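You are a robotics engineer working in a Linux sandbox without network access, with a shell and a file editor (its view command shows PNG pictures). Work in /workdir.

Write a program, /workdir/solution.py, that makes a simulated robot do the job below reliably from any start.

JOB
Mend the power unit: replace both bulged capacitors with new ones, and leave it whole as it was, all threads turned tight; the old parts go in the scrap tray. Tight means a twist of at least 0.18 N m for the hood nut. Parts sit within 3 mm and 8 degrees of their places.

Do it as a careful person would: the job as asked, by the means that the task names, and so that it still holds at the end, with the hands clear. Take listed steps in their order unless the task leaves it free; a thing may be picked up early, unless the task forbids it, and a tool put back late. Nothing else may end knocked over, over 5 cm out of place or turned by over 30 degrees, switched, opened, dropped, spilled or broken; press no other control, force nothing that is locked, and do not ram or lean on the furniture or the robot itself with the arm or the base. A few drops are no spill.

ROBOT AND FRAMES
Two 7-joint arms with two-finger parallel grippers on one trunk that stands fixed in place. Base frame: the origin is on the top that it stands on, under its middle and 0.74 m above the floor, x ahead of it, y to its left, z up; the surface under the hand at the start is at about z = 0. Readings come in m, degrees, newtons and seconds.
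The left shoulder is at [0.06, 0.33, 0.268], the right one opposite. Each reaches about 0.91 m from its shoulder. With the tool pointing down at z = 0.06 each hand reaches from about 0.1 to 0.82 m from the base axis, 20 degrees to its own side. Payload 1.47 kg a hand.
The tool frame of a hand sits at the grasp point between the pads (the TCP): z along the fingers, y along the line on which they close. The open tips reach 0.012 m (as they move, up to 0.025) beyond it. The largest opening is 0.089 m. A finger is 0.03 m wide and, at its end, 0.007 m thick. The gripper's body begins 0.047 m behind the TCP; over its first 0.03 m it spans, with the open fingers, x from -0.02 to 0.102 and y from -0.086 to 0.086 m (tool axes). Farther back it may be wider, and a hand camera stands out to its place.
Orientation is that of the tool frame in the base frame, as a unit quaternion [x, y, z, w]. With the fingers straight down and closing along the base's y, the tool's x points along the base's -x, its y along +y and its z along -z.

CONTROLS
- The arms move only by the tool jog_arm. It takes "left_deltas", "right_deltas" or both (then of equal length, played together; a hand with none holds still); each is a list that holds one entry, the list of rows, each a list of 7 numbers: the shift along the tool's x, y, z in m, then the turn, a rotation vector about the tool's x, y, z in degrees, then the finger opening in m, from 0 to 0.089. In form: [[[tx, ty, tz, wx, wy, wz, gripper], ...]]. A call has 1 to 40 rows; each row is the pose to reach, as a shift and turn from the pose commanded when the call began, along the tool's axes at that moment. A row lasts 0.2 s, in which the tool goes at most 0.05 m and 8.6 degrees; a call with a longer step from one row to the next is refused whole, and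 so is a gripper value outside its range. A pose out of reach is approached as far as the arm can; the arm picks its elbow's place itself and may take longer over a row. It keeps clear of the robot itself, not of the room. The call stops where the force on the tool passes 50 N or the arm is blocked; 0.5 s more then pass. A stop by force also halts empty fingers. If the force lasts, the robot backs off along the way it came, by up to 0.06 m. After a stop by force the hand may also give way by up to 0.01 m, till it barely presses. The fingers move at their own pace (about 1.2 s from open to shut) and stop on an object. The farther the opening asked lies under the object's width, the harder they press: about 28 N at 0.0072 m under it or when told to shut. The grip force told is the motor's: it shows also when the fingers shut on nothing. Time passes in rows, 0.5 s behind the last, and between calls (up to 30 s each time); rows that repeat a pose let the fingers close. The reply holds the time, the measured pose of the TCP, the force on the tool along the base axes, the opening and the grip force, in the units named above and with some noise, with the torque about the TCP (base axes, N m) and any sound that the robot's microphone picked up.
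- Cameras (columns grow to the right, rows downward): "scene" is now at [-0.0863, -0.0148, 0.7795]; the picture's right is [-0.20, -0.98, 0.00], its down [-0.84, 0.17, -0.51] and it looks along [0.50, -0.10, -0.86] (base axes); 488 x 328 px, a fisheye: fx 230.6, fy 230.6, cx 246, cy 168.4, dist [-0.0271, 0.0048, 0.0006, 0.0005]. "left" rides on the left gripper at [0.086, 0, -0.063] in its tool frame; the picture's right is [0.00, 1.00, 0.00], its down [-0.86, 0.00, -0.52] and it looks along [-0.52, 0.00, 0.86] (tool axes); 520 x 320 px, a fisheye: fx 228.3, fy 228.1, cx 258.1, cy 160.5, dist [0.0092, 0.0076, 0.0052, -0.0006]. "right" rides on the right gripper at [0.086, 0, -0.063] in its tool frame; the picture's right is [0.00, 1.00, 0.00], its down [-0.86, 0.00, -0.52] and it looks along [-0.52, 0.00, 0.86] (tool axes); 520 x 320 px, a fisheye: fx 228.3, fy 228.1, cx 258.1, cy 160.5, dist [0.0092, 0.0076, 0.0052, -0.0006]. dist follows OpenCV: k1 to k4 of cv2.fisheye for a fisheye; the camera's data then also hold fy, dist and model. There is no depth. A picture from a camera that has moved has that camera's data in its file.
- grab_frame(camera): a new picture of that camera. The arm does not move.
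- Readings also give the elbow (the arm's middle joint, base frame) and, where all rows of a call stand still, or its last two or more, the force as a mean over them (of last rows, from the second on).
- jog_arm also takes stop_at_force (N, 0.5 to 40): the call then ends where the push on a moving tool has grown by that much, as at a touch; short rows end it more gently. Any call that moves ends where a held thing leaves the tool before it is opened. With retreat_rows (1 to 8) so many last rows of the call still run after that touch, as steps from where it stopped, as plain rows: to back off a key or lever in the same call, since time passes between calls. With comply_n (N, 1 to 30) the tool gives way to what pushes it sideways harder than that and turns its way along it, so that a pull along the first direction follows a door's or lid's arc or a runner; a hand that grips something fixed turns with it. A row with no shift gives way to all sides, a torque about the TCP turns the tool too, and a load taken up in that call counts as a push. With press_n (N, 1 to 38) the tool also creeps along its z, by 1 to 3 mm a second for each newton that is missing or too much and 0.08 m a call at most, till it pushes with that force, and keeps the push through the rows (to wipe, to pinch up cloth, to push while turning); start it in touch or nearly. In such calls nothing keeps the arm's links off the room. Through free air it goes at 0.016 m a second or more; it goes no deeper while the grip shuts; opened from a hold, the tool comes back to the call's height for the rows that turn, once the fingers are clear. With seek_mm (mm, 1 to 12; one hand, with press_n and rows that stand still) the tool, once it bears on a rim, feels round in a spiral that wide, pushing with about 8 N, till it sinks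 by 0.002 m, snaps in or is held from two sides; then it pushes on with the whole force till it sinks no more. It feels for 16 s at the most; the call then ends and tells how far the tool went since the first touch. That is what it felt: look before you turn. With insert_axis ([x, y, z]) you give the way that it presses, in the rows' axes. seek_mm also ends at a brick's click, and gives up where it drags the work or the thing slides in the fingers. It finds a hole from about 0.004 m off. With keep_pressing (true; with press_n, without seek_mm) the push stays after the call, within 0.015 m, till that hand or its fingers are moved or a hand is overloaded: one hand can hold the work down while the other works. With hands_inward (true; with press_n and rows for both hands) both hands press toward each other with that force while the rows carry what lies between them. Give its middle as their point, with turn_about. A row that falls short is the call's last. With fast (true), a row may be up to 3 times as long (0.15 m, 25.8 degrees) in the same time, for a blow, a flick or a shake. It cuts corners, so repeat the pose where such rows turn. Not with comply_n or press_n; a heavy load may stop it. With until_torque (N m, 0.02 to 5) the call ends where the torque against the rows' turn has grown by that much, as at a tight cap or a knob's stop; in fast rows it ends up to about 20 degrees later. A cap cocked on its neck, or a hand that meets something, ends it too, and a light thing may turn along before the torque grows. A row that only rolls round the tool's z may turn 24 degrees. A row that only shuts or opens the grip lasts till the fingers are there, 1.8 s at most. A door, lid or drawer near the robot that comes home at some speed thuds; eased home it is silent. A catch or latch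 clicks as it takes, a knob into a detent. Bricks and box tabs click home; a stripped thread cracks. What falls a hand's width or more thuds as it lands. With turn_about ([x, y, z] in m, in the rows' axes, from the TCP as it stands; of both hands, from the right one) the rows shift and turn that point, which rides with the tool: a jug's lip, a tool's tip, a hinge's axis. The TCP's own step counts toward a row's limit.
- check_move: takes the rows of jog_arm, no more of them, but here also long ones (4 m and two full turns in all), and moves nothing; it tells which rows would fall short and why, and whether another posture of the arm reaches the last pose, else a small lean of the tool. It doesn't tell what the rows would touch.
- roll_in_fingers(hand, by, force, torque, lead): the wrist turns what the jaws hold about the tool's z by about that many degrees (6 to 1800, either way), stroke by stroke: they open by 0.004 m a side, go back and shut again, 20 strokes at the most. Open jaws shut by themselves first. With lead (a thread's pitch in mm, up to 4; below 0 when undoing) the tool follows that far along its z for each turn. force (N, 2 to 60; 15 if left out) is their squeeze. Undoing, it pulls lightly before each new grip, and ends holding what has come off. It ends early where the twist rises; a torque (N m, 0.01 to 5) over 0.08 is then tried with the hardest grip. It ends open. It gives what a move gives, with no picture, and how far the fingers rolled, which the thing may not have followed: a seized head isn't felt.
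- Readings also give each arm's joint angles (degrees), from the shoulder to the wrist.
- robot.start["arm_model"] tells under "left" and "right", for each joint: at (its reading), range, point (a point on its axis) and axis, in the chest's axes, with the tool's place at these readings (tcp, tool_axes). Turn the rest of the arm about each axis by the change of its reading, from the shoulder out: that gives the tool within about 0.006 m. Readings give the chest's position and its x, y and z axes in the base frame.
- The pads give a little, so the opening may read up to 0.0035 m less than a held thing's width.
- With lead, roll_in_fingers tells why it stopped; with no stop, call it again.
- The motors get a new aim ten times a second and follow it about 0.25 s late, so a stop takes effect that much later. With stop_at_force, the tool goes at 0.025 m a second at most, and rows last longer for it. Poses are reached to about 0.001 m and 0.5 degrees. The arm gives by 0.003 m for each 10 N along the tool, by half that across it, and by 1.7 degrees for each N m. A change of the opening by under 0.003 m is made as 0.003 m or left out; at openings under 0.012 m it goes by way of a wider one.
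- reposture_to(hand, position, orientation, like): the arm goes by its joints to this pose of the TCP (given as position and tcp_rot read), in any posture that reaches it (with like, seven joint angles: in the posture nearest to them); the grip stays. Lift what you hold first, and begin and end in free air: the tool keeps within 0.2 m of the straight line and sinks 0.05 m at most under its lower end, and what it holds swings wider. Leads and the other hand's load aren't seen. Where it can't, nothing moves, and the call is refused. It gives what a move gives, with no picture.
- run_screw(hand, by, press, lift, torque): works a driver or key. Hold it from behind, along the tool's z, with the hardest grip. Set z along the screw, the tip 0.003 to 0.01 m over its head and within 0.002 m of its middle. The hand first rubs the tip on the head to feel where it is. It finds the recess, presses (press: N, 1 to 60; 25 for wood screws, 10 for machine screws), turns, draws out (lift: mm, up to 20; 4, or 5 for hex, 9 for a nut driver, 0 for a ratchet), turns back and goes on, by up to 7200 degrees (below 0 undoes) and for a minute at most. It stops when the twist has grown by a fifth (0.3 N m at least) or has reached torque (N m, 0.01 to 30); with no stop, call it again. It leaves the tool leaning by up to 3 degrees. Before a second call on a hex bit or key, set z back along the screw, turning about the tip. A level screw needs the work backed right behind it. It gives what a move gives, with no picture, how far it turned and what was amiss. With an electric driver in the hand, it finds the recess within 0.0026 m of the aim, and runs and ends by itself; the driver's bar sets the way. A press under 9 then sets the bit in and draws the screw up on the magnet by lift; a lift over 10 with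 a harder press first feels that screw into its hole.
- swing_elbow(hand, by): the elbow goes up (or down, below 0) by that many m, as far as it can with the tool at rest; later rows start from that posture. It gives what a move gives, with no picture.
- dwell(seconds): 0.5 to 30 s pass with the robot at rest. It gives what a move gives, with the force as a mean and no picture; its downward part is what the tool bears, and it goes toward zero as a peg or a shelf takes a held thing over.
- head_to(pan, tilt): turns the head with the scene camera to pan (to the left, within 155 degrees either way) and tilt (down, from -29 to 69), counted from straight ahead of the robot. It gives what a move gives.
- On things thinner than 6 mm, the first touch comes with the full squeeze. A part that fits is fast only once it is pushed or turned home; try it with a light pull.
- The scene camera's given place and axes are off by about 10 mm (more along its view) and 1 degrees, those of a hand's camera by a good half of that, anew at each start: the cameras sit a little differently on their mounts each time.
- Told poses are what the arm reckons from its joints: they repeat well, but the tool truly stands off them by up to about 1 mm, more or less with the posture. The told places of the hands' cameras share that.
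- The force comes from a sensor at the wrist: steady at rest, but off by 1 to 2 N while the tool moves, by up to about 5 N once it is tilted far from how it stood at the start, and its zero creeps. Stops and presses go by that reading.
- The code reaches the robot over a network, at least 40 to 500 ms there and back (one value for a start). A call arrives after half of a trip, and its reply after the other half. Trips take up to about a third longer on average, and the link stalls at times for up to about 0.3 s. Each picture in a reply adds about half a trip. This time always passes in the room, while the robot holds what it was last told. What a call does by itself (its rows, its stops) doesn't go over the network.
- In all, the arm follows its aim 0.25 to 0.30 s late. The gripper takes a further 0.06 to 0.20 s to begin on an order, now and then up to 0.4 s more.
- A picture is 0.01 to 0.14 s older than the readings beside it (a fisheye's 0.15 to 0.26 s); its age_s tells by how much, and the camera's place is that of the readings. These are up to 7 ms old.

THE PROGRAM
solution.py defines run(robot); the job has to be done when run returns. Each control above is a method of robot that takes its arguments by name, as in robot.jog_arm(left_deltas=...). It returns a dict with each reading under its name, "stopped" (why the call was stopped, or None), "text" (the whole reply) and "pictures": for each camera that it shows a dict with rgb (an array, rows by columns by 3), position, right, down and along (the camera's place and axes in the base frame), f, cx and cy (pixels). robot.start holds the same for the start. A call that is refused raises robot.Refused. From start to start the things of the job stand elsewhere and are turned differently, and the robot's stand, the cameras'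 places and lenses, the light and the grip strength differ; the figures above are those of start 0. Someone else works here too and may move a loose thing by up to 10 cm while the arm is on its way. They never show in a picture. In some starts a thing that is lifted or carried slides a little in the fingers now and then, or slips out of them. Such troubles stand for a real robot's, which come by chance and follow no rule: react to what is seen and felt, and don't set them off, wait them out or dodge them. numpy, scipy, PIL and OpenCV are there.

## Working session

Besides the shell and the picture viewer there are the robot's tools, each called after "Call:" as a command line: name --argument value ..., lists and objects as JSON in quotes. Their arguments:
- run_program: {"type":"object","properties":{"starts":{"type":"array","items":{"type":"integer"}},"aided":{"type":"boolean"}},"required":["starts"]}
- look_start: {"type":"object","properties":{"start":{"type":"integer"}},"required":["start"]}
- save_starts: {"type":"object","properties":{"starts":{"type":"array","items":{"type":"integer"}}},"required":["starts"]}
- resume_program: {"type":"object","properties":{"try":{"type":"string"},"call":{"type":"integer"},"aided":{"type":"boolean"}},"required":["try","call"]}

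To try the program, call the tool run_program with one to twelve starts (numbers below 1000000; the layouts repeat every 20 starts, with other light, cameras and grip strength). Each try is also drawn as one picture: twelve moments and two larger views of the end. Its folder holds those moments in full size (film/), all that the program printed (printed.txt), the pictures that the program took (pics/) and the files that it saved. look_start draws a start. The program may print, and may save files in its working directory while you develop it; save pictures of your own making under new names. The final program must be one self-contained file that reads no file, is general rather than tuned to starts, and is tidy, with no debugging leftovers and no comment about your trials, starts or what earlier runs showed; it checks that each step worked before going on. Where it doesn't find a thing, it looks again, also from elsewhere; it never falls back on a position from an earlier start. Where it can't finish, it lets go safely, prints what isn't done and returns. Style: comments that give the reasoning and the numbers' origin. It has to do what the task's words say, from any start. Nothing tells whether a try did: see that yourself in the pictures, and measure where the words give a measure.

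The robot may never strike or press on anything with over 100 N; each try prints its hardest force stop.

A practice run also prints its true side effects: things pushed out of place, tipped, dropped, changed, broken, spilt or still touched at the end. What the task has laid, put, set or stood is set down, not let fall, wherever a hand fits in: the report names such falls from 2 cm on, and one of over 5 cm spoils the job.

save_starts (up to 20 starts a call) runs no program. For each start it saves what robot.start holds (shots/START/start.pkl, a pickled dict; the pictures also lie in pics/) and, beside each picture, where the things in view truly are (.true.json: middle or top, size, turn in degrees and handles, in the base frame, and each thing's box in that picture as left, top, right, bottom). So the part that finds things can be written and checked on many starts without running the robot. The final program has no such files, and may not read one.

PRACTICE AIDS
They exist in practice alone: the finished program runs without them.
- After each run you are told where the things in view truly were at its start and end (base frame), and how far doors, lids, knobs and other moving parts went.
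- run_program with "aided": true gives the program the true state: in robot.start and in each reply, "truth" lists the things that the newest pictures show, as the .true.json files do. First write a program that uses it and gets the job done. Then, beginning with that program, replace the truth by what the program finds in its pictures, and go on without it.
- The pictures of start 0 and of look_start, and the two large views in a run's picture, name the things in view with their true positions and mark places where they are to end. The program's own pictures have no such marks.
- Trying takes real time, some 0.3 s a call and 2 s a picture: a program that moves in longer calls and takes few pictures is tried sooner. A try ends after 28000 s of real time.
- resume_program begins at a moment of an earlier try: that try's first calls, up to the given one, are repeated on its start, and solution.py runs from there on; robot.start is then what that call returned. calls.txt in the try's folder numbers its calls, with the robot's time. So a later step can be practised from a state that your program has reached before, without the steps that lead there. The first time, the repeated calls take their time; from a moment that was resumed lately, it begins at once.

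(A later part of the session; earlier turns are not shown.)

Call:
run_program --starts '[169,126,180,181,185,190]' --aided true

```text
start 169: the program ran to its end; ended at 959 s after 458 calls; force stops 0; side effects: none; picture: runs/030_start169/film.png
truly, at the start (base frame, m): vented hood middle [0.349, 0.1, 0.062], turned -90.0 degrees; capacitor middle [0.179, -0.098, 0.02], turned -95.0 degrees; capacitor middle [0.269, -0.16, 0.041], turned -90.0 degrees; hood nut middle [0.349, 0.198, 0.083], turned -90.0 degrees; hood nut middle [0.349, 0.002, 0.083], turned -90.0 degrees; scrap top [0.374, -0.172, 0.012], turned -23.0 degrees; scrap tray middle [0.374, -0.172, 0.02], turned -23.0 degrees; power unit middle [0.349, 0.1, 0.05], turned -90.0 degrees; power unit leaflet middle [0.585, 0.1, 0.141], turned -90.0 degrees; power job board middle [0.424, 0.1, 0.012], turned -90.0 degrees
truly, at the end (base frame, m): clamp bar middle [0.345, 0.435, 0.012], turned 0.0 degrees; vented hood middle [0.344, 0.305, 0.043], turned 0.0 degrees; capacitor middle [0.343, 0.175, 0.043], turned -88.0 degrees; capacitor middle [0.344, 0.13, 0.043], turned -88.0 degrees; capacitor middle [0.268, -0.161, 0.041], turned -89.0 degrees; capacitor middle [0.347, 0.042, 0.043], turned -88.0 degrees; bulged capacitor middle [0.353, -0.156, 0.024], turned -30.0 degrees; bulged capacitor middle [0.345, 0.086, 0.043], turned -88.0 degrees; scrap top [0.374, -0.172, 0.012], turned -23.0 degrees; power unit middle [0.345, 0.108, 0.05], turned -88.0 degrees; power job board middle [0.424, 0.1, 0.012], turned -90.0 degrees; power unit leaflet middle [0.585, 0.1, 0.141], turned -90.0 degrees; screen cloth middle [0.243, -0.686, 0.02], its own corners [[0.127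, -0.641, 0.001], [0.174, -0.76, 0.001], [0.308, -0.703, 0.001], [0.255, -0.585, 0.001]], 20% lying open; pocket torch middle [0.035, -0.585, 0.048], turned -86.0 degrees; scrap tray middle [0.374, -0.172, 0.02], turned -23.0 degrees; caddy leaflet middle [0.479, -0.55, 0.133], turned -90.0 degrees
END ok 959.0 ['install cap: the unit has moved', 'install cap: the unit has moved', 'install cap: the unit has moved']

start 126: the program ran to its end; ended at 1134 s after 518 calls; force stops 0; side effects: none; picture: runs/030_start126/film.png
truly, at the start (base frame, m): vented hood middle [0.349, 0.2, 0.062], turned -90.0 degrees; capacitor middle [0.21, -0.038, 0.02], turned 162.0 degrees; capacitor middle [0.319, -0.052, 0.02], turned 22.0 degrees; hood nut middle [0.349, 0.298, 0.083], turned -90.0 degrees; hood nut middle [0.349, 0.102, 0.083], turned -90.0 degrees; scrap top [0.384, -0.035, 0.012], turned -90.0 degrees; scrap tray middle [0.384, -0.035, 0.02], turned -90.0 degrees; power unit leaflet middle [0.585, 0.2, 0.141], turned -90.0 degrees; power unit middle [0.349, 0.2, 0.05], turned -90.0 degrees; power job board middle [0.424, 0.2, 0.012], turned -90.0 degrees
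truly, at the end (base frame, m): clamp bar middle [0.344, 0.535, 0.012], turned 0.0 degrees; vented hood middle [0.344, 0.404, 0.043], turned 0.0 degrees; capacitor middle [0.204, -0.016, 0.02], turned 49.0 degrees; capacitor middle [0.343, 0.223, 0.043], turned -93.0 degrees; capacitor middle [0.341, 0.179, 0.043], turned -93.0 degrees; capacitor middle [0.338, 0.132, 0.044], turned -93.0 degrees; bulged capacitor middle [0.345, 0.267, 0.043], turned -93.0 degrees; bulged capacitor middle [0.369, -0.004, 0.024], turned 84.0 degrees; scrap top [0.384, -0.036, 0.012], turned -90.0 degrees; power unit middle [0.342, 0.201, 0.05], turned -93.0 degrees; power job board middle [0.424, 0.199, 0.012], turned -90.0 degrees; power unit leaflet middle [0.585, 0.199, 0.141], turned -90.0 degrees; scrap tray middle [0.384, -0.036, 0.02], turned -90.0 degrees; screen cloth middle [0.243, -0.586, 0.02], its own corners [[0.127, -0.541, 0.001], [0.174, -0.66, 0.001], [0.308, -0.603, 0.001], [0.254, -0.485, 0.001]], 20% lying open; pocket torch middle [0.035, -0.485, 0.048], turned -86.0 degrees; valve carton middle [-0.035, -0.485, 0.038], turned -86.0 degrees
END ok 1133.4 ['install cap: the capacitor does not sit in the fingers as it should']

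start 180: the program ran to its end; ended at 908 s after 449 calls; force stops 0; side effects: none; picture: runs/030_start180/film.png
truly, at the start (base frame, m): vented hood middle [0.399, 0.1, 0.062], turned -90.0 degrees; capacitor middle [0.278, -0.143, 0.02], turned 4.0 degrees; capacitor middle [0.319, -0.16, 0.041], turned -90.0 degrees; hood nut middle [0.399, 0.198, 0.083], turned -90.0 degrees; hood nut middle [0.399, 0.002, 0.083], turned -90.0 degrees; scrap top [0.405, -0.168, 0.012], turned 96.0 degrees; power unit middle [0.399, 0.1, 0.05], turned -90.0 degrees; power job board middle [0.474, 0.1, 0.012], turned -90.0 degrees; power unit leaflet middle [0.635, 0.1, 0.141], turned -90.0 degrees; scrap tray middle [0.405, -0.168, 0.02], turned 96.0 degrees
truly, at the end (base frame, m): clamp bar middle [0.396, 0.436, 0.012], turned 0.0 degrees; vented hood middle [0.395, 0.305, 0.043], turned 0.0 degrees; capacitor middle [0.278, -0.143, 0.02], turned 4.0 degrees; capacitor middle [0.387, 0.129, 0.043], turned -97.0 degrees; capacitor middle [0.382, 0.085, 0.043], turned -97.0 degrees; capacitor middle [0.377, 0.041, 0.043], turned -97.0 degrees; bulged capacitor middle [0.392, 0.173, 0.043], turned -97.0 degrees; bulged capacitor middle [0.405, -0.137, 0.024], turned 93.0 degrees; scrap top [0.405, -0.168, 0.012], turned 96.0 degrees; power unit middle [0.384, 0.107, 0.05], turned -97.0 degrees; power job board middle [0.474, 0.1, 0.012], turned -90.0 degrees; power unit leaflet middle [0.635, 0.1, 0.141], turned -90.0 degrees; scrap tray middle [0.405, -0.168, 0.02], turned 96.0 degrees; pocket torch middle [0.085, -0.585, 0.048], turned -86.0 degrees; screen cloth middle [0.293, -0.686, 0.02], its own corners [[0.177, -0.641, 0.001],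 [0.224, -0.76, 0.001], [0.358, -0.703, 0.001], [0.304, -0.585, 0.001]], 20% lying open; valve carton middle [0.015, -0.585, 0.038], turned -86.0 degrees
END ok 908.0 ['take off: the part slipped out of the fingers']

start 181: the program ran to its end; ended at 899 s after 471 calls; force stops 0; side effects: none; picture: runs/030_start181/film.png
truly, at the start (base frame, m): vented hood middle [0.399, 0.05, 0.062], turned -90.0 degrees; capacitor middle [0.269, -0.13, 0.02], turned -45.0 degrees; capacitor middle [0.319, -0.21, 0.041], turned -90.0 degrees; hood nut middle [0.399, 0.148, 0.083], turned -90.0 degrees; hood nut middle [0.399, -0.048, 0.083], turned -90.0 degrees; scrap top [0.397, -0.24, 0.012], turned -95.0 degrees; power unit middle [0.399, 0.05, 0.05], turned -90.0 degrees; power unit leaflet middle [0.635, 0.05, 0.141], turned -90.0 degrees; power job board middle [0.474, 0.05, 0.012], turned -90.0 degrees; scrap tray middle [0.397, -0.24, 0.02], turned -95.0 degrees
truly, at the end (base frame, m): clamp bar middle [0.395, 0.385, 0.012], turned 0.0 degrees; vented hood middle [0.395, 0.255, 0.043], turned 0.0 degrees; capacitor middle [0.335, -0.087, 0.02], turned 85.0 degrees; capacitor middle [0.375, 0.08, 0.043], turned -80.0 degrees; capacitor middle [0.39, 0.146, 0.038], turned -47.0 degrees; capacitor middle [0.39, -0.007, 0.043], turned -80.0 degrees; bulged capacitor middle [0.398, -0.207, 0.024], turned 80.0 degrees; bulged capacitor middle [0.383, 0.037, 0.043], turned -80.0 degrees; scrap top [0.397, -0.24, 0.012], turned -95.0 degrees; power unit middle [0.379, 0.058, 0.05], turned -80.0 degrees; power job board middle [0.474, 0.05, 0.012], turned -90.0 degrees; power unit leaflet middle [0.635, 0.05, 0.141], turned -90.0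 degrees; pocket torch middle [0.085, -0.635, 0.048], turned -86.0 degrees; valve carton middle [0.015, -0.635, 0.038], turned -86.0 degrees; screen cloth middle [0.293, -0.736, 0.02], its own corners [[0.177, -0.691, 0.001], [0.224, -0.81, 0.001], [0.358, -0.753, 0.001], [0.304, -0.635, 0.001]], 20% lying open; scrap tray middle [0.397, -0.24, 0.02], turned -95.0 degrees
END Dropped the part slipped out of the fingers 899.2 ['install cap: the unit has moved', 'install cap: the capacitor is no longer where it was seen', 'install cap: the unit has moved', 'install cap: the part slipped out of the fingers']

start 185: the program ran to its end; ended at 791 s after 376 calls; force stops 0; side effects: none; picture: runs/030_start185/film.png
truly, at the start (base frame, m): vented hood middle [0.349, 0.15, 0.062], turned -90.0 degrees; capacitor middle [0.216, -0.093, 0.02], turned 45.0 degrees; capacitor middle [0.269, -0.11, 0.041], turned -90.0 degrees; hood nut middle [0.349, 0.248, 0.083], turned -90.0 degrees; hood nut middle [0.349, 0.052, 0.083], turned -90.0 degrees; scrap top [0.361, -0.146, 0.012], turned -178.0 degrees; scrap tray middle [0.361, -0.146, 0.02], turned -178.0 degrees; power unit middle [0.349, 0.15, 0.05], turned -90.0 degrees; power unit leaflet middle [0.585, 0.15, 0.141], turned -90.0 degrees; power job board middle [0.424, 0.15, 0.012], turned -90.0 degrees
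truly, at the end (base frame, m): clamp bar middle [0.345, 0.486, 0.012], turned 0.0 degrees; vented hood middle [0.343, 0.355, 0.043], turned 0.0 degrees; capacitor middle [0.27, -0.042, 0.041], turned -39.0 degrees; capacitor middle [0.336, 0.175, 0.043], turned -85.0 degrees; capacitor middle [0.269, -0.11, 0.041], turned -90.0 degrees; capacitor middle [0.344, 0.087, 0.043], turned -85.0 degrees; bulged capacitor middle [0.381, -0.138, 0.024], turned -168.0 degrees; bulged capacitor middle [0.34, 0.131, 0.043], turned -85.0 degrees; scrap top [0.361, -0.146, 0.012], turned -178.0 degrees; scrap tray middle [0.361, -0.146, 0.02], turned -178.0 degrees; power unit middle [0.338, 0.153, 0.05], turned -85.0 degrees; power job board middle [0.424, 0.15, 0.012], turned -90.0 degrees; screen cloth middle [0.243, -0.636, 0.02], its own corners [[0.127, -0.591, 0.001], [0.174, -0.71, 0.001], [0.308, -0.653, 0.001], [0.255, -0.535, 0.001]], 20% lying open; power unit leaflet middle [0.585, 0.15, 0.141], turned -90.0 degrees; pocket torch middle [0.035, -0.535, 0.048], turned -86.0 degrees; caddy leaflet middle [0.479, -0.5, 0.133], turned -90.0 degrees
END Moved the unit has moved 790.6 ['install cap: the unit has moved', 'install cap: the unit has moved', 'install cap: the unit has moved', 'install cap: the unit has moved']

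start 190: the program ran to its end; ended at 805 s after 350 calls; force stops 0; side effects: none; picture: runs/030_start190/film.png
truly, at the start (base frame, m): vented hood middle [0.399, 0.1, 0.062], turned -90.0 degrees; capacitor middle [0.266, -0.068, 0.02], turned -110.0 degrees; capacitor middle [0.319, -0.16, 0.041], turned -90.0 degrees; hood nut middle [0.399, 0.198, 0.083], turned -90.0 degrees; hood nut middle [0.399, 0.002, 0.083], turned -90.0 degrees; scrap top [0.434, -0.135, 0.012], turned -90.0 degrees; scrap tray middle [0.434, -0.135, 0.02], turned -90.0 degrees; power unit middle [0.399, 0.1, 0.05], turned -90.0 degrees; power unit leaflet middle [0.635, 0.1, 0.141], turned -90.0 degrees; power job board middle [0.474, 0.1, 0.012], turned -90.0 degrees
truly, at the end (base frame, m): clamp bar middle [0.394, 0.436, 0.012], turned 0.0 degrees; vented hood middle [0.394, 0.305, 0.043], turned 0.0 degrees; capacitor middle [0.319, -0.09, 0.041], turned 138.0 degrees; capacitor middle [0.392, 0.126, 0.043], turned -94.0 degrees; capacitor middle [0.319, -0.16, 0.041], turned -90.0 degrees; capacitor middle [0.386, 0.038, 0.043], turned -94.0 degrees; bulged capacitor middle [0.395, 0.17, 0.043], turned -94.0 degrees; bulged capacitor middle [0.427, -0.109, 0.024], turned -89.0 degrees; scrap tray middle [0.434, -0.135, 0.02], turned -90.0 degrees; power unit middle [0.391, 0.104, 0.05], turned -94.0 degrees; power job board middle [0.474, 0.1, 0.012], turned -90.0 degrees; pocket torch middle [0.085, -0.585, 0.048], turned -86.0 degrees; screen cloth middle [0.293, -0.686, 0.02], its own corners [[0.177, -0.641, 0.001], [0.224, -0.76, 0.001], [0.358, -0.703, 0.001], [0.304, -0.585, 0.001]], 20% lying open; power unit leaflet middle [0.635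, 0.1, 0.141], turned -90.0 degrees; valve carton middle [0.015, -0.585, 0.038], turned -86.0 degrees; caddy leaflet middle [0.529, -0.55, 0.133], turned -90.0 degrees
END Moved the unit has moved 804.5 ['install cap: the unit has moved', 'install cap: the capacitor is no longer where it was seen', 'install cap: the capacitor is no longer where it was seen', 'install cap: the unit has moved']
```

```bash
cd /workdir; for s in 169 126 180 181 185 190; do echo $s; grep -h "PLUG\|^install" runs/030_start$s/log.txt | sed 's/\* PLUG //; s/  */ /g' | cut -c1-170; done
```

```text
169
2 0.0 -0.0 | 0.32 -0.06 9.6 | -0.42 -0.5 8.0 | [-0.42 -0.29 4. ] [-0.46 -0.25 -0.09] | -0.22 0.31 21.8 179.9
1 -0.35 -1.31 | 0.91 -1.08 10.81 | -0.09 -0.28 7.81 | [-0.25 -0.29 -0. ] | -0.62 0.29 21.8 -179.9
1 0.25 0.86 | 0.47 0.93 10.5 | -0.27 0.43 7.8 | [-0.14 0.29 -0.2 ] | -0.65 0.28 21.8 -179.9
install cap: the unit has moved
3 -0.38 -1.73 | 0.42 -1.16 9.8 | 0.52 -0.96 8.3 | [-0.26 -0.87 6.51] [-0.07 -0.66 6.31] [-0.23 -0.21 -1.5 ] | -0.05 0.24 22.1 -179.4
install cap: the unit has moved
3 1.33 0.99 | 1.77 0.69 10.4 | -0.07 0.55 7.6 | [0.19 0.71 6.91] [-0.22 0.73 6.21] [-0.44 0.52 -1.59] | -0.05 0.24 21.9 -179.3
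install cap: the unit has moved
0 -0.76 1.75 | -0.16 2.04 10.5 | -0.46 2.34 6.9 | [-2.87 3.41 6.6 ] [-6.29 5.27 6.31] [-10.73 6.29 4.53] | 0.23 0.52 22.9 -179.6
126
1 0.0 -0.0 | -0.07 -0.39 9.5 | -0.17 -0.39 8.1 | [-0.62 -0.01 -0.09] | 0.2 0.28 21.8 173.9
2 0.51 -0.07 | 0.37 0.07 10.0 | 0.27 -0.43 8.1 | [-0.19 -0.23 3.5 ] [-0.17 -0.41 0.01] | 0.19 0.36 21.8 174.4
1 0.56 0.42 | 0.06 0.61 9.11 | 0.03 0.15 8.11 | [-0.64 -0.19 -0.08] | 0.15 0.35 21.8 174.3
3 1.68 -0.66 | 1.33 -0.18 9.81 | 1.63 -0.38 6.81 | [-0.63 0.1 7.71] [-0.38 -0.09 6.4 ] [-0.69 -0.43 -0.4 ] | -0.0 0.37 21.8 174.7
0 1.03 1.03 | 0.85 1.84 10.01 | 1.15 1.44 6.71 | [-2.72 3.22 6.72] [-6.89 4.95 6.32] [-7.9 4.75 5.73] | -0.14 0.41 21.8 174.0
0 1.41 1.06 | 1.41 1.8 9.65 | 2.02 1.76 6.65 | [-1.22 2.98 6.56] [-3.6 3.66 6.57] [-8.31 5.64 6.39] | -0.1 0.41 21.07 173.9
2 -0.64 0.08 | -1.57 -0.25 9.46 | -0.77 -0.45 7.46 | [-0.69 -0.48 6.66] [-0.85 -0.35 -0.2 ] | -0.32 0.45 21.06 174.0
3 -0.21 0.82 | -1.13 0.73 10.36 | -1.13 0.25 6.97 | [-1.52 0.33 6.65] [-1.65 0.06 6.35] [-1.63 -0.2 -1.25] | -0.26 0.49 21.06 174.3
3 -0.11 -0.67 | -0.05 -0.84 10.67 | -0.15 -0.74 6.87 | [-0.5 -0.77 6.06] [-0.31 -0.81 5.87] [-0.31 -1.3 -1.02] | -0.68 0.55 21.04 174.8
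0 -0.36 -1.33 | -0.14 -1.25 10.27 | 0.36 -1.45 6.07 | [-0.62 -0.85 6.66] [-0.76 -1.42 5.75] [-0.7 -2.48 2.95] | -0.59 0.54 20.2 175.4
0 1.12 -0.28 | 0.95 -1.06 10.33 | -0.55 -0.6 6.83 | [-0.76 -1.8 5.79] [-0.84 -2.27 5.61] [-0.5 -4.2 4.61] | -0.45 0.53 19.11 175.5
0 1.7 -0.85 | 1.03 -0.69 9.59 | 2.23 -0.59 6.49 | [ 0.05 -2.55 6.2 ] [-2.48 -4.11 6.32] [-5.26 -7.91 5.84] | 0.15 0.52 17.75 176.2
0 -1.08 0.08 | -1.5 -0.48 10.51 | -1.43 -0.68 6.91 | [-0.66 -1.84 5.55] [-0.71 -2.77 5.71] [-0.29 -6.48 2.31] | 0.01 0.53 17.7 175.3
0 1.08 -0.77 | 0.78 -1.25 9.02 | 0.88 -0.95 -3.18 | [-0.84 -5.92 -3.41] [-0.93 -6.47 -4.01] [ -0.9 -10.8 -7.05] | -2.8 0.53 24.95 176.3
0 0.27 1.76 | 0.2 1.44 9.97 | -0.11 1.44 -4.13 | [-1.21 1.23 -5.21] [-0.7 1.72 -6.22] [-0.4 0.06 -8.4 ] | -2.12 0.53 23.57 177.2
0 -1.18 1.34 | -1.52 1.27 10.08 | -1.32 1.17 -3.92 | [ -0.3 -0.59 -12.46] [ -0.24 -0.31 -13.33] [ -1.51 -0.4 -13.71] | -4.3 0.55 27.65 177.2
0 -0.13 -0.25 | -0.09 -0.44 10.64 | -0.49 -0.54 -3.06 | [ -1.56 -3.73 -10.52] [ -0.9 -2.91 -11.84] [ -1.05 -3.73 -13.04] | -3.77 0.6 27.93 -179.7
0 0.65 -1.88 | -0.37 -1.31 10.21 | -0.68 -1.21 -4.01 | [ -2.25 -12.7 -16.46] [ -0.92 -15.14 -18.88] [ -0.97 -15.06 -19.25] | -6.79 0.64 33.63 -179.8
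0 -0.21 1.59 | -1.34 1.2 10.57 | -0.66 1.39 -3.73 | [ -3.63 -12.7 -18.92] [ -0.74 -15.66 -21.49] [ -1.37 -15.79 -21.86] | -7.93 0.64 35.69 -177.0
install cap: the capacitor does not sit in the fingers as it should
180
1 -0.0 -0.0 | 0.03 0.29 9.6 | 0.26 -0.38 7.8 | [ 0.01 -0.57 -0. ] | 0.66 0.04 22.1 179.6
1 0.39 1.44 | -0.41 1.69 9.6 | 0.29 0.75 6.2 | [0.16 0.8 0.2 ] | 0.36 0.11 22.1 179.9
2 -0.83 -0.14 | -0.73 -0.41 9.9 | -0.93 -0.41 7.0 | [-0.53 -0.13 6.7 ] [-0.36 0.09 -0.1 ] | -0.06 0.13 22.1 -180.0
1 1.06 -0.26 | 0.78 -0.73 10.5 | 0.31 -0.26 7.1 | [-0.11 0.07 -0.4 ] | 0.34 0.17 22.1 179.8
0 0.56 1.77 | 0.52 2.35 10.6 | 0.82 1.85 6.3 | [-2.97 4.53 6.21] [-5.15 5.93 6.21] [-10.04 7.54 5.53] | 0.01 0.1 22.1 179.1
1 -0.7 1.38 | -0.3 1.84 10.4 | 0.11 0.87 5.9 | [ 0.05 0.78 -1.69] | -0.9 0.16 22.09 179.0
0 0.47 -1.2 | 0.21 -0.9 9.61 | 0.51 -1.3 5.11 | [-3.07 1.46 5.33] [-5.71 3.92 5.23] [-9.96 6.89 5.04] | -1.41 0.31 22.1 -180.0
1 -0.83 1.63 | -0.16 2.9 9.51 | 0.34 1.7 5.51 | [ 0.16 1.66 -1.8 ] | -1.64 0.19 22.1 179.5
0 -0.79 0.25 | -1.31 0.21 9.2 | -1.51 0.41 4.8 | [-4.83 3.42 5.21] [-7.02 4.76 4.81] [-10.99 7.65 4.93] | -1.97 0.2 22.1 -179.0
3 0.42 0.89 | 0.11 1.17 10.31 | 0.71 0.57 5.41 | [0.44 1.21 4.51] [0.4 1.47 1.35] [ 0.26 1.66 -2.67] | -2.33 0.11 22.09 -179.0
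0 0.49 -1.39 | 0.76 -1.12 9.94 | 0.66 -1.32 5.74 | [-1.48 0.16 5.44] [-4.88 2.27 5.34] [-9.98 5.55 5.26] | -1.27 0.09 20.77 179.6
2 0.21 0.1 | 0.47 -0.31 10.43 | 0.37 -0.41 5.33 | [0.87 0.93 5.05] [ 1.1 1.27 -1.83] | -1.82 -0.03 20.77 178.7
2 1.78 -0.37 | 2.14 0.03 10.06 | 2.54 0.03 5.06 | [0.94 1.03 4.84] [ 0.99 1.13 -1.95] | -1.87 0.08 20.77 178.6
1 1.3 1.11 | 1.85 0.81 10.33 | 1.08 1.25 5.53 | [ 1.19 1.27 -2.08] | -1.93 -0.03 20.77 178.3
1 -0.14 0.23 | -0.3 0.55 10.33 | 1.03 0.75 5.63 | [ 1.1 0.82 -2.47] | -1.93 0.03 20.77 178.5
1 0.61 1.1 | 0.51 0.5 9.62 | 0.91 1.0 4.72 | [ 0.91 1.4 -2.18] | -2.02 0.05 20.77 178.8
1 0.3 0.72 | 0.47 0.49 9.43 | -0.16 1.16 5.73 | [-0.01 1.32 -2.18] | -2.15 0.01 20.77 179.1
2 -0.34 -1.2 | -0.2 -1.91 10.12 | 1.0 -1.71 4.72 | [0.37 0.29 4.45] [ 0.55 0.38 -2.05] | -1.95 -0.0 20.77 178.1
1 0.33 1.35 | 0.22 1.45 10.72 | 0.72 0.55 5.52 | [ 0.52 0.63 -2.16] | -2.14 0.13 20.77 179.2
1 -0.29 0.28 | -0.2 0.71 10.24 | 0.7 0.91 5.34 | [ 0.54 1. -2.27] | -2.34 0.16 20.77 178.1
0 -1.38 -0.74 | -0.97 -0.21 10.24 | -1.67 -0.51 4.84 | [-4.42 2.11 4.47] [-7.75 4.37 4.68] [-12.43 7.09 3.58] | -2.44 0.05 20.77 179.1
2 0.79 -0.76 | 1.21 -1.19 10.15 | 1.53 -1.7 5.45 | [-0.18 0.37 5.27] [-0.23 0.35 -1.13] | -1.62 0.03 18.85 177.1
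1 0.87 0.21 | 0.96 0.11 9.56 | -0.2 0.32 6.16 | [-0.21 0.15 -1.35] | -1.57 0.12 18.85 177.1
1 0.93 -0.16 | 0.93 -0.56 10.15 | 0.77 -0.25 5.85 | [ 0.8 -0.07 -1.24] | -1.61 0.07 18.85 176.7
0 -1.98 0.25 | -1.78 -0.67 10.24 | -1.94 -0.8 5.65 | [-5.85 1.57 5.35] [-8.12 3.48 5.15] [-12.43 6.34 5.07] | -1.42 0.12 18.85 176.5
0 -0.24 -0.92 | 0.38 -0.93 9.95 | 0.58 -1.33 5.05 | [-2.84 1.49 5.25] [-6.98 4.59 5.07] [-11.22 7.14 4.67] | -2.31 0.14 18.85 176.4
181
1 -0.0 -0.0 | 0.02 0.31 9.9 | 0.02 -0.09 7.4 | [ 0.13 -0.92 0.3 ] | -0.13 0.4 21.5 -179.3
1 -1.07 -0.8 | -1.2 -0.86 10.5 | -0.1 -0.66 7.5 | [-0.27 -0.75 0.2 ] | -0.5 0.38 21.5 -179.6
1 -1.81 -0.51 | -1.33 0.07 10.8 | -0.09 -0.86 6.8 | [-0.34 -1.02 0.31] | -0.4 0.4 21.5 -179.5
0 -1.69 0.45 | -2.35 1.05 9.31 | -1.45 1.05 7.21 | [-5.13 3.45 7.21] [-8.19 5.42 7.13] [-11.22 6.29 5.55] | -0.34 0.43 21.5 -179.2
0 -0.62 1.03 | -1.37 1.0 10.32 | -0.9 0.73 6.82 | [-3.64 2.73 6.62] [-6.6 3.66 6.72] [-11.34 6.09 6.05] | -0.33 0.42 20.08 -178.6
3 1.44 -0.49 | 1.74 -0.69 10.62 | 1.74 -0.49 6.02 | [-0.13 -0.86 6.52] [ 0.14 -0.9 5.33] [-0.35 -0.4 -1.37] | -1.55 0.34 20.09 178.9
1 1.04 -0.83 | 0.33 -1.52 9.81 | 0.23 -0.55 4.82 | [-0.02 -0.2 -1.51] | -2.28 0.48 20.09 -179.0
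3 1.82 -0.4 | 1.29 -0.52 9.91 | 0.1 -0.59 6.21 | [-0.04 -0.44 5.11] [-0.33 -0.19 3.75] [-1.07 0.35 -2.77] | -2.3 0.34 20.09 179.2
0 1.68 0.54 | 2.22 0.85 9.96 | 1.42 0.75 5.66 | [-0.52 1.83 5.74] [-3.91 4.48 5.36] [-10.01 8.07 5.11] | -2.24 0.34 18.61 -180.0
3 0.42 0.47 | 0.57 0.39 10.05 | 0.18 0.5 4.95 | [-3.03 2.28 5.97] [-3.07 1.63 4.6 ] [-3.6 1.93 -2.26] | -3.52 0.3 18.64 176.5
install cap: the unit has moved
install cap: the capacitor is no longer where it was seen
1 -0.16 1.14 | -0.42 0.81 9.9 | -0.25 0.21 8.4 | [-0.42 -0.08 0.2 ] | 0.24 0.34 21.4 179.9
1 -1.42 -0.53 | -2.1 -0.39 10.3 | -0.21 -1.18 7.5 | [-0.29 -1.01 0.41] | 0.15 0.42 21.4 -179.6
1 0.15 -1.28 | 0.68 -0.88 10.1 | -0.02 -1.18 8.1 | [ 0.1 -1.08 0.3 ] | 0.16 0.42 21.4 -179.7
0 -1.64 0.99 | -1.48 1.04 10.4 | -0.58 0.54 6.9 | [-4.54 2.98 6.91] [-6.94 4.48 7.01] [-9.07 5.15 6.32] | 0.21 0.4 21.4 -179.8
1 -0.26 -1.43 | -0.28 -2.23 9.72 | -0.04 -2.1 7.42 | [ 0.09 -2.17 0.23] | 0.2 0.39 19.88 180.0
0 0.66 1.32 | 1.41 0.75 10.13 | 1.21 0.85 7.23 | [-1.25 2.05 7.13] [-4.46 5.09 7.04] [-10.19 7.7 5.85] | 0.15 0.41 19.88 180.0
0 0.37 1.56 | 0.47 1.24 10.65 | 0.87 1.14 7.15 | [-1.5 2.3 7.35] [-4. 4.04 7.24] [-8.5 5.95 6.46] | 0.14 0.41 18.36 179.9
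1 -0.69 1.75 | -0.37 1.63 9.66 | -0.47 1.43 6.16 | [ 0. -0.74 -0.75] | -1.15 0.4 18.35 179.8
1 0.17 0.61 | 0.86 0.88 9.76 | 0.46 0.88 7.46 | [ 0.12 -0.38 -1.04] | -1.44 0.38 18.35 179.5
3 1.23 -0.9 | 1.52 -0.78 10.25 | 1.88 -0.94 5.85 | [-0.04 0.39 5.77] [-1.99 0.49 5.95] [-2.18 0.35 -1.64] | -1.6 0.35 18.34 179.3
install cap: the unit has moved
install cap: the part slipped out of the fingers
185
1 -0.0 -0.0 | 0.29 -0.04 9.6 | 0.09 -0.34 8.1 | [-0.41 -0.3 -0.1 ] | -0.11 0.27 21.8 171.2
install cap: the unit has moved
1 -0.9 0.8 | -0.61 1.36 9.64 | 0.19 0.66 7.84 | [ 0.22 0.34 -0.06] | -0.44 0.21 26.26 169.5
install cap: the unit has moved
0 0.47 1.03 | 0.98 1.64 10.91 | 0.68 1.64 7.01 | [-3.57 3.09 6.73] [-8.53 4.37 6.75] [-7.25 2.26 5.34] | -0.78 0.3 22.29 171.2
1 -0.11 0.3 | -0.56 0.68 10.34 | 0.14 -0.22 7.44 | [-0.11 -0.42 -0.17] | -0.78 0.29 21.36 170.9
install cap: the unit has moved
0 0.15 1.67 | 0.07 1.91 10.5 | 0.87 1.51 7.2 | [-2.04 1.91 6.8 ] [-6.35 2.97 7.33] [-11.59 4.33 6.34] | 0.74 0.21 22.1 179.9
1 0.58 0.76 | 0.65 1.06 10.1 | 0.63 0.56 7.4 | [ 0.57 0.49 -0.8 ] | 0.06 0.12 22.1 179.3
install cap: the unit has moved
190
1 0.0 0.0 | 0.23 -0.72 9.9 | -0.27 -0.72 7.7 | [ 0.13 -0.86 0.01] | 0.63 0.12 22.1 172.7
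2 -1.13 -1.64 | -0.31 -1.86 9.61 | 0.39 -1.46 8.01 | [ 0.39 -1.58 3.61] [ 0.24 -1.3 0.01] | 0.64 0.16 22.1 172.6
1 1.18 -0.98 | 0.84 -1.48 10.21 | 0.41 -1.71 8.11 | [ 0.24 -1.63 0.12] | 0.79 0.1 22.1 172.0
0 1.15 1.07 | 1.15 0.38 10.21 | 1.35 0.18 6.81 | [-1.48 2.03 7. ] [-5.49 4.3 6.81] [-9.25 6.91 6.73] | 1.01 0.13 22.1 171.7
2 1.72 -0.07 | 1.68 0.03 10.1 | 2.28 -0.27 6.5 | [-0.44 -0.2 6.71] [-0.63 -0.29 -0.49] | 0.39 0.11 22.1 171.6
install cap: the unit has moved
install cap: the capacitor is no longer where it was seen
install cap: the capacitor is no longer where it was seen
1 0.78 -0.52 | 0.7 -0.33 9.8 | 0.9 -0.53 8.4 | [ 0.04 -0.79 0.3 ] | 0.22 0.17 21.4 172.4
1 1.54 -0.35 | 1.79 -0.42 9.9 | 1.19 -0.52 8.1 | [ 0.36 -0.93 0. ] | 0.12 0.11 21.4 171.9
0 -0.51 1.53 | 0.31 1.92 9.7 | -0.29 2.02 6.9 | [-2.7 3.68 6.8 ] [-5.16 5.1 6.6 ] [-9.91 7.56 6.7 ] | 0.03 0.13 21.4 171.8
1 -0.66 0.09 | -0.24 0.41 10.0 | -0.14 -0.29 6.5 | [ 0.14 -0.52 -0.6 ] | -0.12 0.05 21.4 171.2
install cap: the unit has moved
```

```bash
cd /workdir; s=180; n=$(grep -n "PLUG" runs/030_start$s/log.txt | head -1 | cut -d: -f1); sed -n "$((n-6)),$((n+40))p" runs/030_start$s/log.txt | sed -e 's/left joints allow a turn about the tool.s z of: \[[^]]*\]//; s/  */ /g; s/, / /g; s/q=\[[^]]*\]//' | cut -c1-${W:-170}
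```

```text
* unit 0.78 [-0.09 -0.18 0. ] -0.04007
 [159] t=404.5 l2 p=[398.6 79.4 77.6] yaw=-269.8 lean=0.0 F=[0.0 -0.2 0.0] Tz=-0.01 w=0.0249  
 [160] t=405.7 l2 p=[398.6 79.4 77.7] yaw=-269.8 lean=0.0 F=[0.0 -0.3 0.2] Tz=0.0 w=0.0249  
 [161] t=407.1 l7 {'stop_at_force': 3.5} p=[398.9 78.8 75.9] yaw=-269.8 lean=0.1 F=[0.0 -0.6 0.3] Tz=0.0 w=0.0249  STOP stopped in row 3 (left hand): the force on the too
 [162] t=409.9 l10 {'press_n': 18 'comply_n': 1} p=[399.2 78.3 68. ] yaw=-270.0 lean=-0.2 F=[-1.1 -0.2 16.3] Tz=0.02 w=0.0249  heard: snap
 [163] t=412.3 l8 {'press_n': 2 'comply_n': 1} p=[399. 78.4 68.1] yaw=-269.8 lean=-0.2 F=[2.6 -0.6 2.6] Tz=0.0 w=0.0249  
* PLUG 1 -0.0 -0.0 | 0.03 0.29 9.6 | 0.26 -0.38 7.8 | [ 0.01 -0.57 -0. ] | 0.66 0.04 22.1 179.6
 [164] t=414.3 l6 {'stop_at_force': 25} p=[398.2 78.3 83.8] yaw=-269.8 lean=-0.2 F=[0.1 -0.4 0.0] Tz=-0.01 w=0.0249  heard: pop
 [165] t=415.5 l2 p=[397.6 79.5 80.8] yaw=-269.8 lean=-0.3 F=[0.0 -0.3 0.2] Tz=0.0 w=0.0249  
 [166] t=415.5 pic
* held 0.97 [ 0.36 0.11 22.1 ] 179.93 was [ 0.66 0.04 22.1 ] 179.61 free 0.97 [ 0.66 0.05 22.01] [-0.65 -0. ] 
* unit 0.78 [-1.56 0.27 0. ] -0.61
 [167] t=417.2 l2 p=[396.9 80.6 77.5] yaw=89.1 lean=-0.3 F=[0.1 -0.3 0.1] Tz=0.0 w=0.0249  
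 [168] t=418.4 l2 p=[397. 80.5 77.7] yaw=89.1 lean=-0.3 F=[0.0 -0.2 0.0] Tz=0.0 w=0.0249  
 [169] t=420.1 l7 {'stop_at_force': 3.5} p=[397.7 79.7 74.3] yaw=89.2 lean=-0.2 F=[0.4 -0.8 0.8] Tz=0.0 w=0.0249  STOP stopped in row 5 (left hand): the force on the tool
 [170] t=422.9 l10 {'press_n': 18 'comply_n': 1} p=[397.7 79.3 68.2] yaw=89.2 lean=-0.5 F=[-0.5 -0.2 16.7] Tz=0.02 w=0.0249  heard: snap
 [171] t=425.3 l8 {'press_n': 2 'comply_n': 1} p=[397.5 79.4 68.3] yaw=89.4 lean=-0.6 F=[2.9 -1.4 0.2] Tz=0.02 w=0.0249  
* PLUG 1 0.39 1.44 | -0.41 1.69 9.6 | 0.29 0.75 6.2 | [0.16 0.8 0.2 ] | 0.36 0.11 22.1 179.9
 [172] t=427.4 l6 {'stop_at_force': 25} p=[397.1 79.6 84.5] yaw=89.4 lean=-0.6 F=[0.0 -0.3 0.0] Tz=-0.01 w=0.0249  heard: pop
 [173] t=428.6 l2 p=[397.1 79.6 80.7] yaw=89.4 lean=-0.6 F=[-0.1 -0.4 0.0] Tz=-0.01 w=0.0249  
 [174] t=429.8 l2 p=[396.8 78.3 80.7] yaw=88.9 lean=0.3 F=[0.0 -0.1 0.1] Tz=0.0 w=0.0249  
 [175] t=429.8 pic
* held 0.94 [-0.06 0.13 22.1 ] -179.98 was [ 0.36 0.11 22.1 ] 179.93 free 0.96 [ 0.38 0.11 22.1 ] [-1.42 -0.19] 
* unit 0.78 [-0.64 0.55 0. ] -0.23
 [176] t=431.5 l2 p=[396. 78.4 78. ] yaw=88.9 lean=0.2 F=[0.0 -0.1 0.0] Tz=0.0 w=0.0249  
 [177] t=433.1 l7 {'stop_at_force': 3.5} p=[395.8 78.4 75.1] yaw=88.9 lean=0.2 F=[-0.4 0.1 0.7] Tz=0.0 w=0.0249  STOP stopped in row 4 (left hand): the force on the tool 
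 [178] t=435.9 l10 {'press_n': 18 'comply_n': 1} p=[396.8 76.9 74.8] yaw=88.7 lean=0.2 F=[0.0 -1.1 16.7] Tz=0.01 w=0.0249  
 [179] t=438.3 l8 {'press_n': 2 'comply_n': 1} p=[396.2 78.4 74.8] yaw=89.0 lean=-0.2 F=[1.3 -2.5 1.6] Tz=0.03 w=0.0249  
 [180] t=441.1 l10 {'press_n': 18 'comply_n': 1} p=[396.9 78.3 67.8] yaw=89.2 lean=-0.8 F=[-2.1 0.4 18.5] Tz=0.06 w=0.0249  heard: snap
 [181] t=443.5 l8 {'press_n': 2 'comply_n': 1} p=[396.5 78.2 68. ] yaw=89.2 lean=-0.6 F=[0.3 -0.9 0.8] Tz=0.08 w=0.0249  
* PLUG 2 -0.83 -0.14 | -0.73 -0.41 9.9 | -0.93 -0.41 7.0 | [-0.53 -0.13 6.7 ] [-0.36 0.09 -0.1 ] | -0.06 0.13 22.1 -180.0
 [182] t=445.5 l6 {'stop_at_force': 25} p=[396.7 77.6 84.2] yaw=89.0 lean=-0.8 F=[0.1 -0.1 -0.1] Tz=0.0 w=0.0249  heard: pop
 [183] t=446.7 l2 p=[397. 78.7 80.4] yaw=89.1 lean=-0.9 F=[0.0 -0.2 0.1] Tz=-0.01 w=0.0249  
 [184] t=447.9 l2 p=[397.3 78.4 82. ] yaw=89.0 lean=-0.2 F=[-0.1 -0.2 -0.1] Tz=-0.01 w=0.0249  
 [185] t=447.9 pic
* held 0.96 [ 0.34 0.17 22.1 ] 179.83 was [-0.06 0.13 22.1 ] -179.98 free 0.96 [-0.02 0.13 22.3 ] [0.37 0.13] 
* unit 0.78 [-0.41 0.31 0. ] -0.22
 [186] t=449.6 l2 p=[397.9 78.4 78.5] yaw=89.0 lean=0.1 F=[0.0 -0.3 0.1] Tz=0.0 w=0.0249  
 [187] t=450.8 l2 p=[397.9 78.4 78.6] yaw=89.0 lean=0.1 F=[-0.1 -0.2 0.0] Tz=0.0 w=0.0249  
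 [188] t=452.3 l7 {'stop_at_force': 3.5} p=[397.5 78.8 75.2] yaw=89.0 lean=0.0 F=[-1.9 0.2 2.5] Tz=0.0 w=0.0249  STOP stopped in row 4 (left hand): the force on the tool 
 [189] t=455.1 l10 {'press_n': 18 'comply_n': 1} p=[397. 79. 67.7] yaw=89.5 lean=-0.2 F=[-0.5 -1.4 10.9] Tz=0.12 w=0.0249  heard: snap
 [190] t=457.6 l8 {'press_n': 2 'comply_n': 1} p=[396.8 79. 67.7] yaw=89.7 lean=-0.2 F=[2.7 -0.6 1.3] Tz=0.07 w=0.0249  
* PLUG 1 1.06 -0.26 | 0.78 -0.73 10.5 | 0.31 -0.26 7.1 | [-0.11 0.07 -0.4 ] | 0.34 0.17 22.1 179.8
 [191] t=459.5 l6 {'stop_at_force': 25} p=[395.4 79.6 82.1] yaw=89.5 lean=-0.4 F=[0.0 -0.3 0.0] Tz=0.0 w=0.0249  heard: pop
 [192] t=460.8 l2 p=[395.4 79.3 79. ] yaw=89.0 lean=-0.4 F=[-0.1 -0.3 0.0] Tz=-0.01 w=0.0249  
 [193] t=462.0 l2 p=[396.9 79.1 81.5] yaw=89.0 lean=-0.2 F=[-0.1 -0.2 0.1] Tz=-0.01 w=0.0249  
 [194] t=462.0 pic
```

```bash
cd /workdir; for s in 190 181; do grep -v "^  \[" runs/030_start$s/log.txt | grep -B14 -A3 "no longer where" | cut -c1-200; echo; done
```

```text
* held 0.95 [ 0.39  0.11 22.1 ] 171.55 was [ 1.01  0.13 22.1 ] 171.68 free 0.93 [ 1.01  0.14 21.07] [0.84 0.03] 
* unit 0.72 [-0.77  0.56  0.  ] -0.43
* PLUG 2 1.72 -0.07 | 1.68 0.03 10.1 | 2.28 -0.27 6.5 | [-0.44 -0.2   6.71] [-0.63 -0.29 -0.49] | 0.39 0.11 22.1 171.6
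* held 0.94 [ 0.1   0.08 22.1 ] 171.15 was [ 0.39  0.11 22.1 ] 171.55 free 0.94 [ 0.4   0.13 21.79] [-0.11 -0.14] 
* unit 0.72 [-2.43  1.04 -0.  ] -1.12
install cap: the unit has moved
* sight 0.78 [-2.26  0.87  0.  ] -1.09
* sight 0.78 [-0.06  0.6   0.  ] -0.01523
* locate tray 0.96 [ 433.4  -135.27   32.  ] -0.09952 [-0. -0.  1.]
* locate holder 0.61 [ 318.7  -125.06   24.  ] 0.04421 [-0.  0.  1.]
* guesses ((0.65, 20, [318. -86.  29.], False), (0.52, 12, [430. -32.  21.], False), (0.50, 11, [381. -32.  20.], False), (0.47, 8, [347. -30.  21.], False))
* cap 0.84 [318.45 -90.5   45.48] [-0.01 -0.01  1.  ] -23.17 False
* standing 0.88 [318.29 -90.72  44.  ] -177.93 -165.00
* standing 0.61 [318.29 -90.48  44.  ] 142.21 141.00
install cap: the capacitor is no longer where it was seen
* sight 0.78 [ 0.16 -0.64  0.  ] -0.02756
* locate tray 0.96 [ 433.7  -135.07   32.  ] -0.08298 [-0. -0.  1.]
* locate holder 0.60 [ 318.47 -125.35   24.  ] 0.03242 [0. 0. 1.]
* guesses ((0.52, 14, [373. -32.  21.], False), (0.52, 13, [415. -32.  20.], False), (0.50, 10, [343. -31.  21.], False))
* free 0.40 [352.76 -33.52  31.76] [ 1.   -0.03  0.02]
* pins (0.02382, 0.02874)
* cap 0.40 [351.64 -32.65  20.5 ] [-1.    0.03  0.  ] -91.71 False
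* free 0.54 [380.42 -34.15  31.47] [ 1.   -0.03  0.03]
* pins (0.04794, 0.03704)
* cap 0.54 [381.82 -33.32  20.5 ] [ 1.   -0.03  0.  ] -91.69 False
* free 0.44 [428.29 -14.67  24.26] [ 0.99 -0.06  0.15]
* pins (0.05077, 0.06404)
* cap 0.44 [428.46 -14.18  20.5 ] [-1.    0.06 -0.  ] -93.19 True
* guesses ((0.56, 16, [328. -96.  21.], None), (0.46, 5, [ 327. -174.   28.], None))
* cap 0.79 [318.24 -90.53  44.54] [-0.   -0.01  1.  ] -47.47 False
* standing 0.88 [318.3  -90.65  44.  ] -179.15 -165.00
* standing 0.60 [318.39 -90.3   44.  ] 140.38 141.00
install cap: the capacitor is no longer where it was seen
* sight 0.78 [0.03 0.07 0.  ] 0.03292
* locate tray 0.96 [ 433.46 -135.03   32.  ] -0.06296 [-0.  0.  1.]
* locate holder 0.60 [ 318.56 -124.61   24.  ] 0.05389 [0. 0. 1.]

* sight 0.79 [-2.93  0.12  0.  ] 1.38
* sight 0.79 [0.02 0.27 0.  ] 0.06223
* locate tray 0.95 [ 396.95 -239.76   32.  ] -4.46 [0. 0. 1.]
* locate holder 0.80 [ 318.88 -174.79   24.  ] -0.12 [0. 0. 1.]
* guesses ((0.84, 87, [ 267. -132.   21.], False), (0.50, 18, [ 338. -209.   19.], None), (0.48, 9, [ 289. -153.   27.], False))
* free 0.87 [ 266.31 -131.49   19.63] [0.71 0.71 0.01]
* pins (0.06693, 0.20)
* cap 0.87 [ 266.44 -131.73   20.5 ] [-0.71 -0.71  0.  ] -44.94 False
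* room True 0.003 0 0.037
* pregrasp 0.70 [-0.75 -1.14 -0.  ]
* locate holder 0.80 [ 318.94 -174.62   24.  ] -0.12 [-0. -0.  1.]
* holes (-0.21, 0.98)
* stood 150.00 0.005822 [-0.8  2.6  2.5]
* standing 0.12 [ 320.23 -139.79   44.  ] 141.36 135.00
install cap: the capacitor is no longer where it was seen
* sight 0.79 [ 0.07 -0.11  0.  ] -0.01365
* locate tray 0.96 [ 397.42 -238.94   32.  ] -4.48 [0. 0. 1.]
* locate holder 0.64 [ 318.95 -174.48   24.  ] -0.11 [0. 0. 1.]
```

```bash
cd /workdir; s=181; n=$(grep -n "^\* stood 150.00 0.0058" runs/030_start$s/log.txt | head -1 | cut -d: -f1); sed -n "$((n-30)),$((n+8))p" runs/030_start$s/log.txt | sed -e 's/left joints allow a turn about the tool.s z of: \[[^]]*\]//; s/  */ /g; s/, / /g' | cut -c1-${W:-170}; grep -h "^\* stood" runs/0[23][0-9]*/log.txt | awk '{printf "%.1f ", $4*1000}'; echo; grep -n "^HOLE\b\|^HOLE =" -A3 src/s2_vision.py
```

```text
 [271] t=551.2 l3 p=[ 318.9 -167.7 160.1] yaw=-269.8 lean=0.0 F=[-0.1 -0.1 -0.2] Tz=0.01 w=0.0343 q=[ 42 22 24 101 -11 58 -20] 
 [272] t=551.2 pic
* guesses ((0.84 87 [ 267. -132. 21.] False) (0.50 18 [ 338. -209. 19.] None) (0.48 9 [ 289. -153. 27.] False))
 [273] t=558.5 l13 p=[ 237.7 -153. 124.7] yaw=-179.9 lean=0.1 F=[0.0 -0.1 -0.2] Tz=0.02 w=0.0343 q=[ 56 16 15 115 -6 50 74] 
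 [274] t=558.5 pic
 [275] t=562.0 l14 p=[ 288.1 -102.3 125.5] yaw=90.0 lean=-0.1 F=[-0.2 -0.2 -0.2] Tz=0.01 w=0.0343 q=[ 40 12 23 121 -6 48 -23] 
 [276] t=562.0 pic
* free 0.87 [ 266.31 -131.49 19.63] [0.71 0.71 0.01]
* pins (0.06693 0.20)
* cap 0.87 [ 266.44 -131.73 20.5 ] [-0.71 -0.71 0. ] -44.94 False
* room True 0.003 0 0.037
 [277] check every row is in reach
 [278] t=570.8 l9 p=[ 266. -131.9 134.5] yaw=45.0 lean=0.0 F=[-0.1 -0.1 -0.2] Tz=0.01 w=0.0376 q=[ 41 14 26 117 -8 50 -63] 
 [279] t=572.2 l4 p=[ 257.8 -141. 88.5] yaw=45.0 lean=-20.0 F=[0.5 1.2 -0.2] Tz=-0.01 w=0.0376 q=[ 55 26 21 107 -30 62 -42] 
 [280] t=572.2 pic
* pregrasp 0.70 [-0.75 -1.14 -0. ]
 [281] t=573.4 l2 p=[ 257.5 -140.2 68.2] yaw=45.1 lean=-19.9 F=[0.7 1.1 -0.1] Tz=0.0 w=0.0376 q=[ 56 28 21 108 -32 60 -41] 
 [282] t=575.2 l6 {'stop_at_force': 7} p=[ 258. -140.9 37.8] yaw=45.0 lean=-19.9 F=[0.5 1.1 -0.1] Tz=0.0 w=0.0376 q=[ 56 32 20 108 -34 57 -39] 
 [283] t=576.6 l1 p=[ 258.1 -140.9 38. ] yaw=45.0 lean=-20.1 F=[0.5 1.1 0.2] Tz=0.0 w=0.0245 q=[ 56 32 20 108 -34 57 -39] 
 [284] t=578.4 l6 p=[ 266.4 -131.3 134.8] yaw=45.0 lean=0.0 F=[-0.1 0.0 -0.4] Tz=0.0 w=0.0245 q=[ 40 14 28 117 -9 50 -63] 
 [285] t=580.6 l8 p=[ 318.4 -142.4 134.9] yaw=90.0 lean=0.0 F=[-0.1 0.0 -0.4] Tz=0.01 w=0.0245 q=[ 43 20 20 109 -8 53 -23] 
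 [286] t=580.6 pic
* locate holder 0.80 [ 318.94 -174.62 24. ] -0.12 [-0. -0. 1.]
* holes (-0.21 0.98)
 [287] check every row is in reach
 [288] t=583.5 l10 p=[ 303.7 -131. 135.2] yaw=-209.9 lean=-0.0 F=[-0.2 -0.2 -0.7] Tz=0.01 w=0.0245 q=[ 50 16 13 113 -5 52 36] 
 [289] t=586.3 l10 p=[ 303.4 -131.1 126.7] yaw=-210.1 lean=69.9 F=[-0.6 2.7 1.8] Tz=-0.25 w=0.0245 q=[ 72 12 5 141 -122 54 154] 
 [290] t=589.3 l12 {'stop_at_force': 8} p=[ 304.1 -130.7 68.4] yaw=-210.1 lean=69.9 F=[-0.8 2.7 1.8] Tz=-0.23 w=0.0245 q=[ 75 22 2 138 -125 58 162] 
 [291] t=590.3 l2 p=[ 304.1 -130.6 68.6] yaw=-210.1 lean=69.9 F=[-0.8 2.6 1.7] Tz=-0.22 w=0.0245 q=[ 75 22 2 138 -125 58 162] 
 [292] t=592.0 l8 {'stop_at_force': 3.5} p=[ 303.5 -131.2 62.2] yaw=-210.1 lean=69.9 F=[-0.8 2.6 2.5] Tz=-0.23 w=0.0245 q=[ 75 24 2 138 -126 59 163] STOP stopped in row 5
* stood 150.00 0.005822 [-0.8 2.6 2.5]
 [293] t=593.2 l1 p=[ 303.5 -131.2 62.1] yaw=-210.1 lean=69.9 F=[-0.8 2.7 2.1] Tz=-0.23 w=0.0355 q=[ 75 24 2 138 -126 59 163] 
 [294] t=594.4 l3 p=[ 303.3 -130.4 132.7] yaw=-210.0 lean=70.0 F=[-0.6 2.8 2.0] Tz=-0.25 w=0.0355 q=[ 74 11 3 141 -121 53 154] 
 [295] t=597.0 l10 p=[ 303.4 -131. 134.6] yaw=-210.0 lean=-0.1 F=[-0.2 0.0 -0.2] Tz=0.01 w=0.0355 q=[ 53 16 10 113 -4 51 35] 
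 [296] t=602.3 l23 p=[ 318.4 -140.2 135.2] yaw=-34.2 lean=-0.1 F=[-0.2 0.0 -0.1] Tz=0.01 w=0.0355 q=[ 30 22 34 109 -15 54 -143] 
 [297] t=604.1 l6 {'stop_at_force': 8} p=[ 318.6 -140.1 105.8] yaw=-34.2 lean=-0.1 F=[-0.2 -0.1 -0.1] Tz=0.02 w=0.0355 q=[ 31 24 33 110 -17 50 -141] 
 [298] t=604.1 pic
* standing 0.12 [ 320.23 -139.79 44. ] 141.36 135.00
install cap: the capacitor is no longer where it was seen
0.5 0.4 2.0 2.0 0.1 0.5 -1.2 -1.1 0.4 0.1 -0.3 1.7 2.5 0.2 0.2 0.7 -0.1 -0.5 0.1 -0.5 0.3 0.5 -0.1 0.4 0.3 0.2 0.6 0.5 -0.6 -0.7 0.8 -0.1 0.8 1.0 0.0 -0.8 -0.4 -0.4 8.7 5.5 -0.5 0.2 -0.2 0.4 0.8 0.5 0.6 -0.5 1.7 3.1 5.7 7.3 0.8 0.5 11.0 0.5 0.3 0.1 -0.4 0.1 7.7 0.7 -2.3 -0.4 0.0 0.3 0.0 0.3 -0.5 -0.3 -0.0 -0.6 -0.5 0.1 -0.3 4.7 4.9 5.2 4.8 4.4 4.7 5.2 4.7 4.6 5.0 6.1 -0.2 1.3 -0.2 6.8 -0.2 5.5 0.9 3.2 -0.0 -0.3 0.2 0.3 0.2 0.3 0.5 -0.8 -0.4 -0.0 -0.3 0.2 -0.3 1.6 0.3 0.6 -0.0 3.3 -0.3 -0.1 0.4 1.0 0.3 5.8 0.2 1.1 0.0 
136:HOLE = Shape(hole_edges, WARM, 0.012)
137-TRAY = Shape(tray_edges, WARM, 0.100)
138-CAP = Shape(cap_edges, PALE, 0.040)
139-HELD_CAP = Shape(cap_marks, PALE, 0.040)       # the dark fingers hide the body's outline
```

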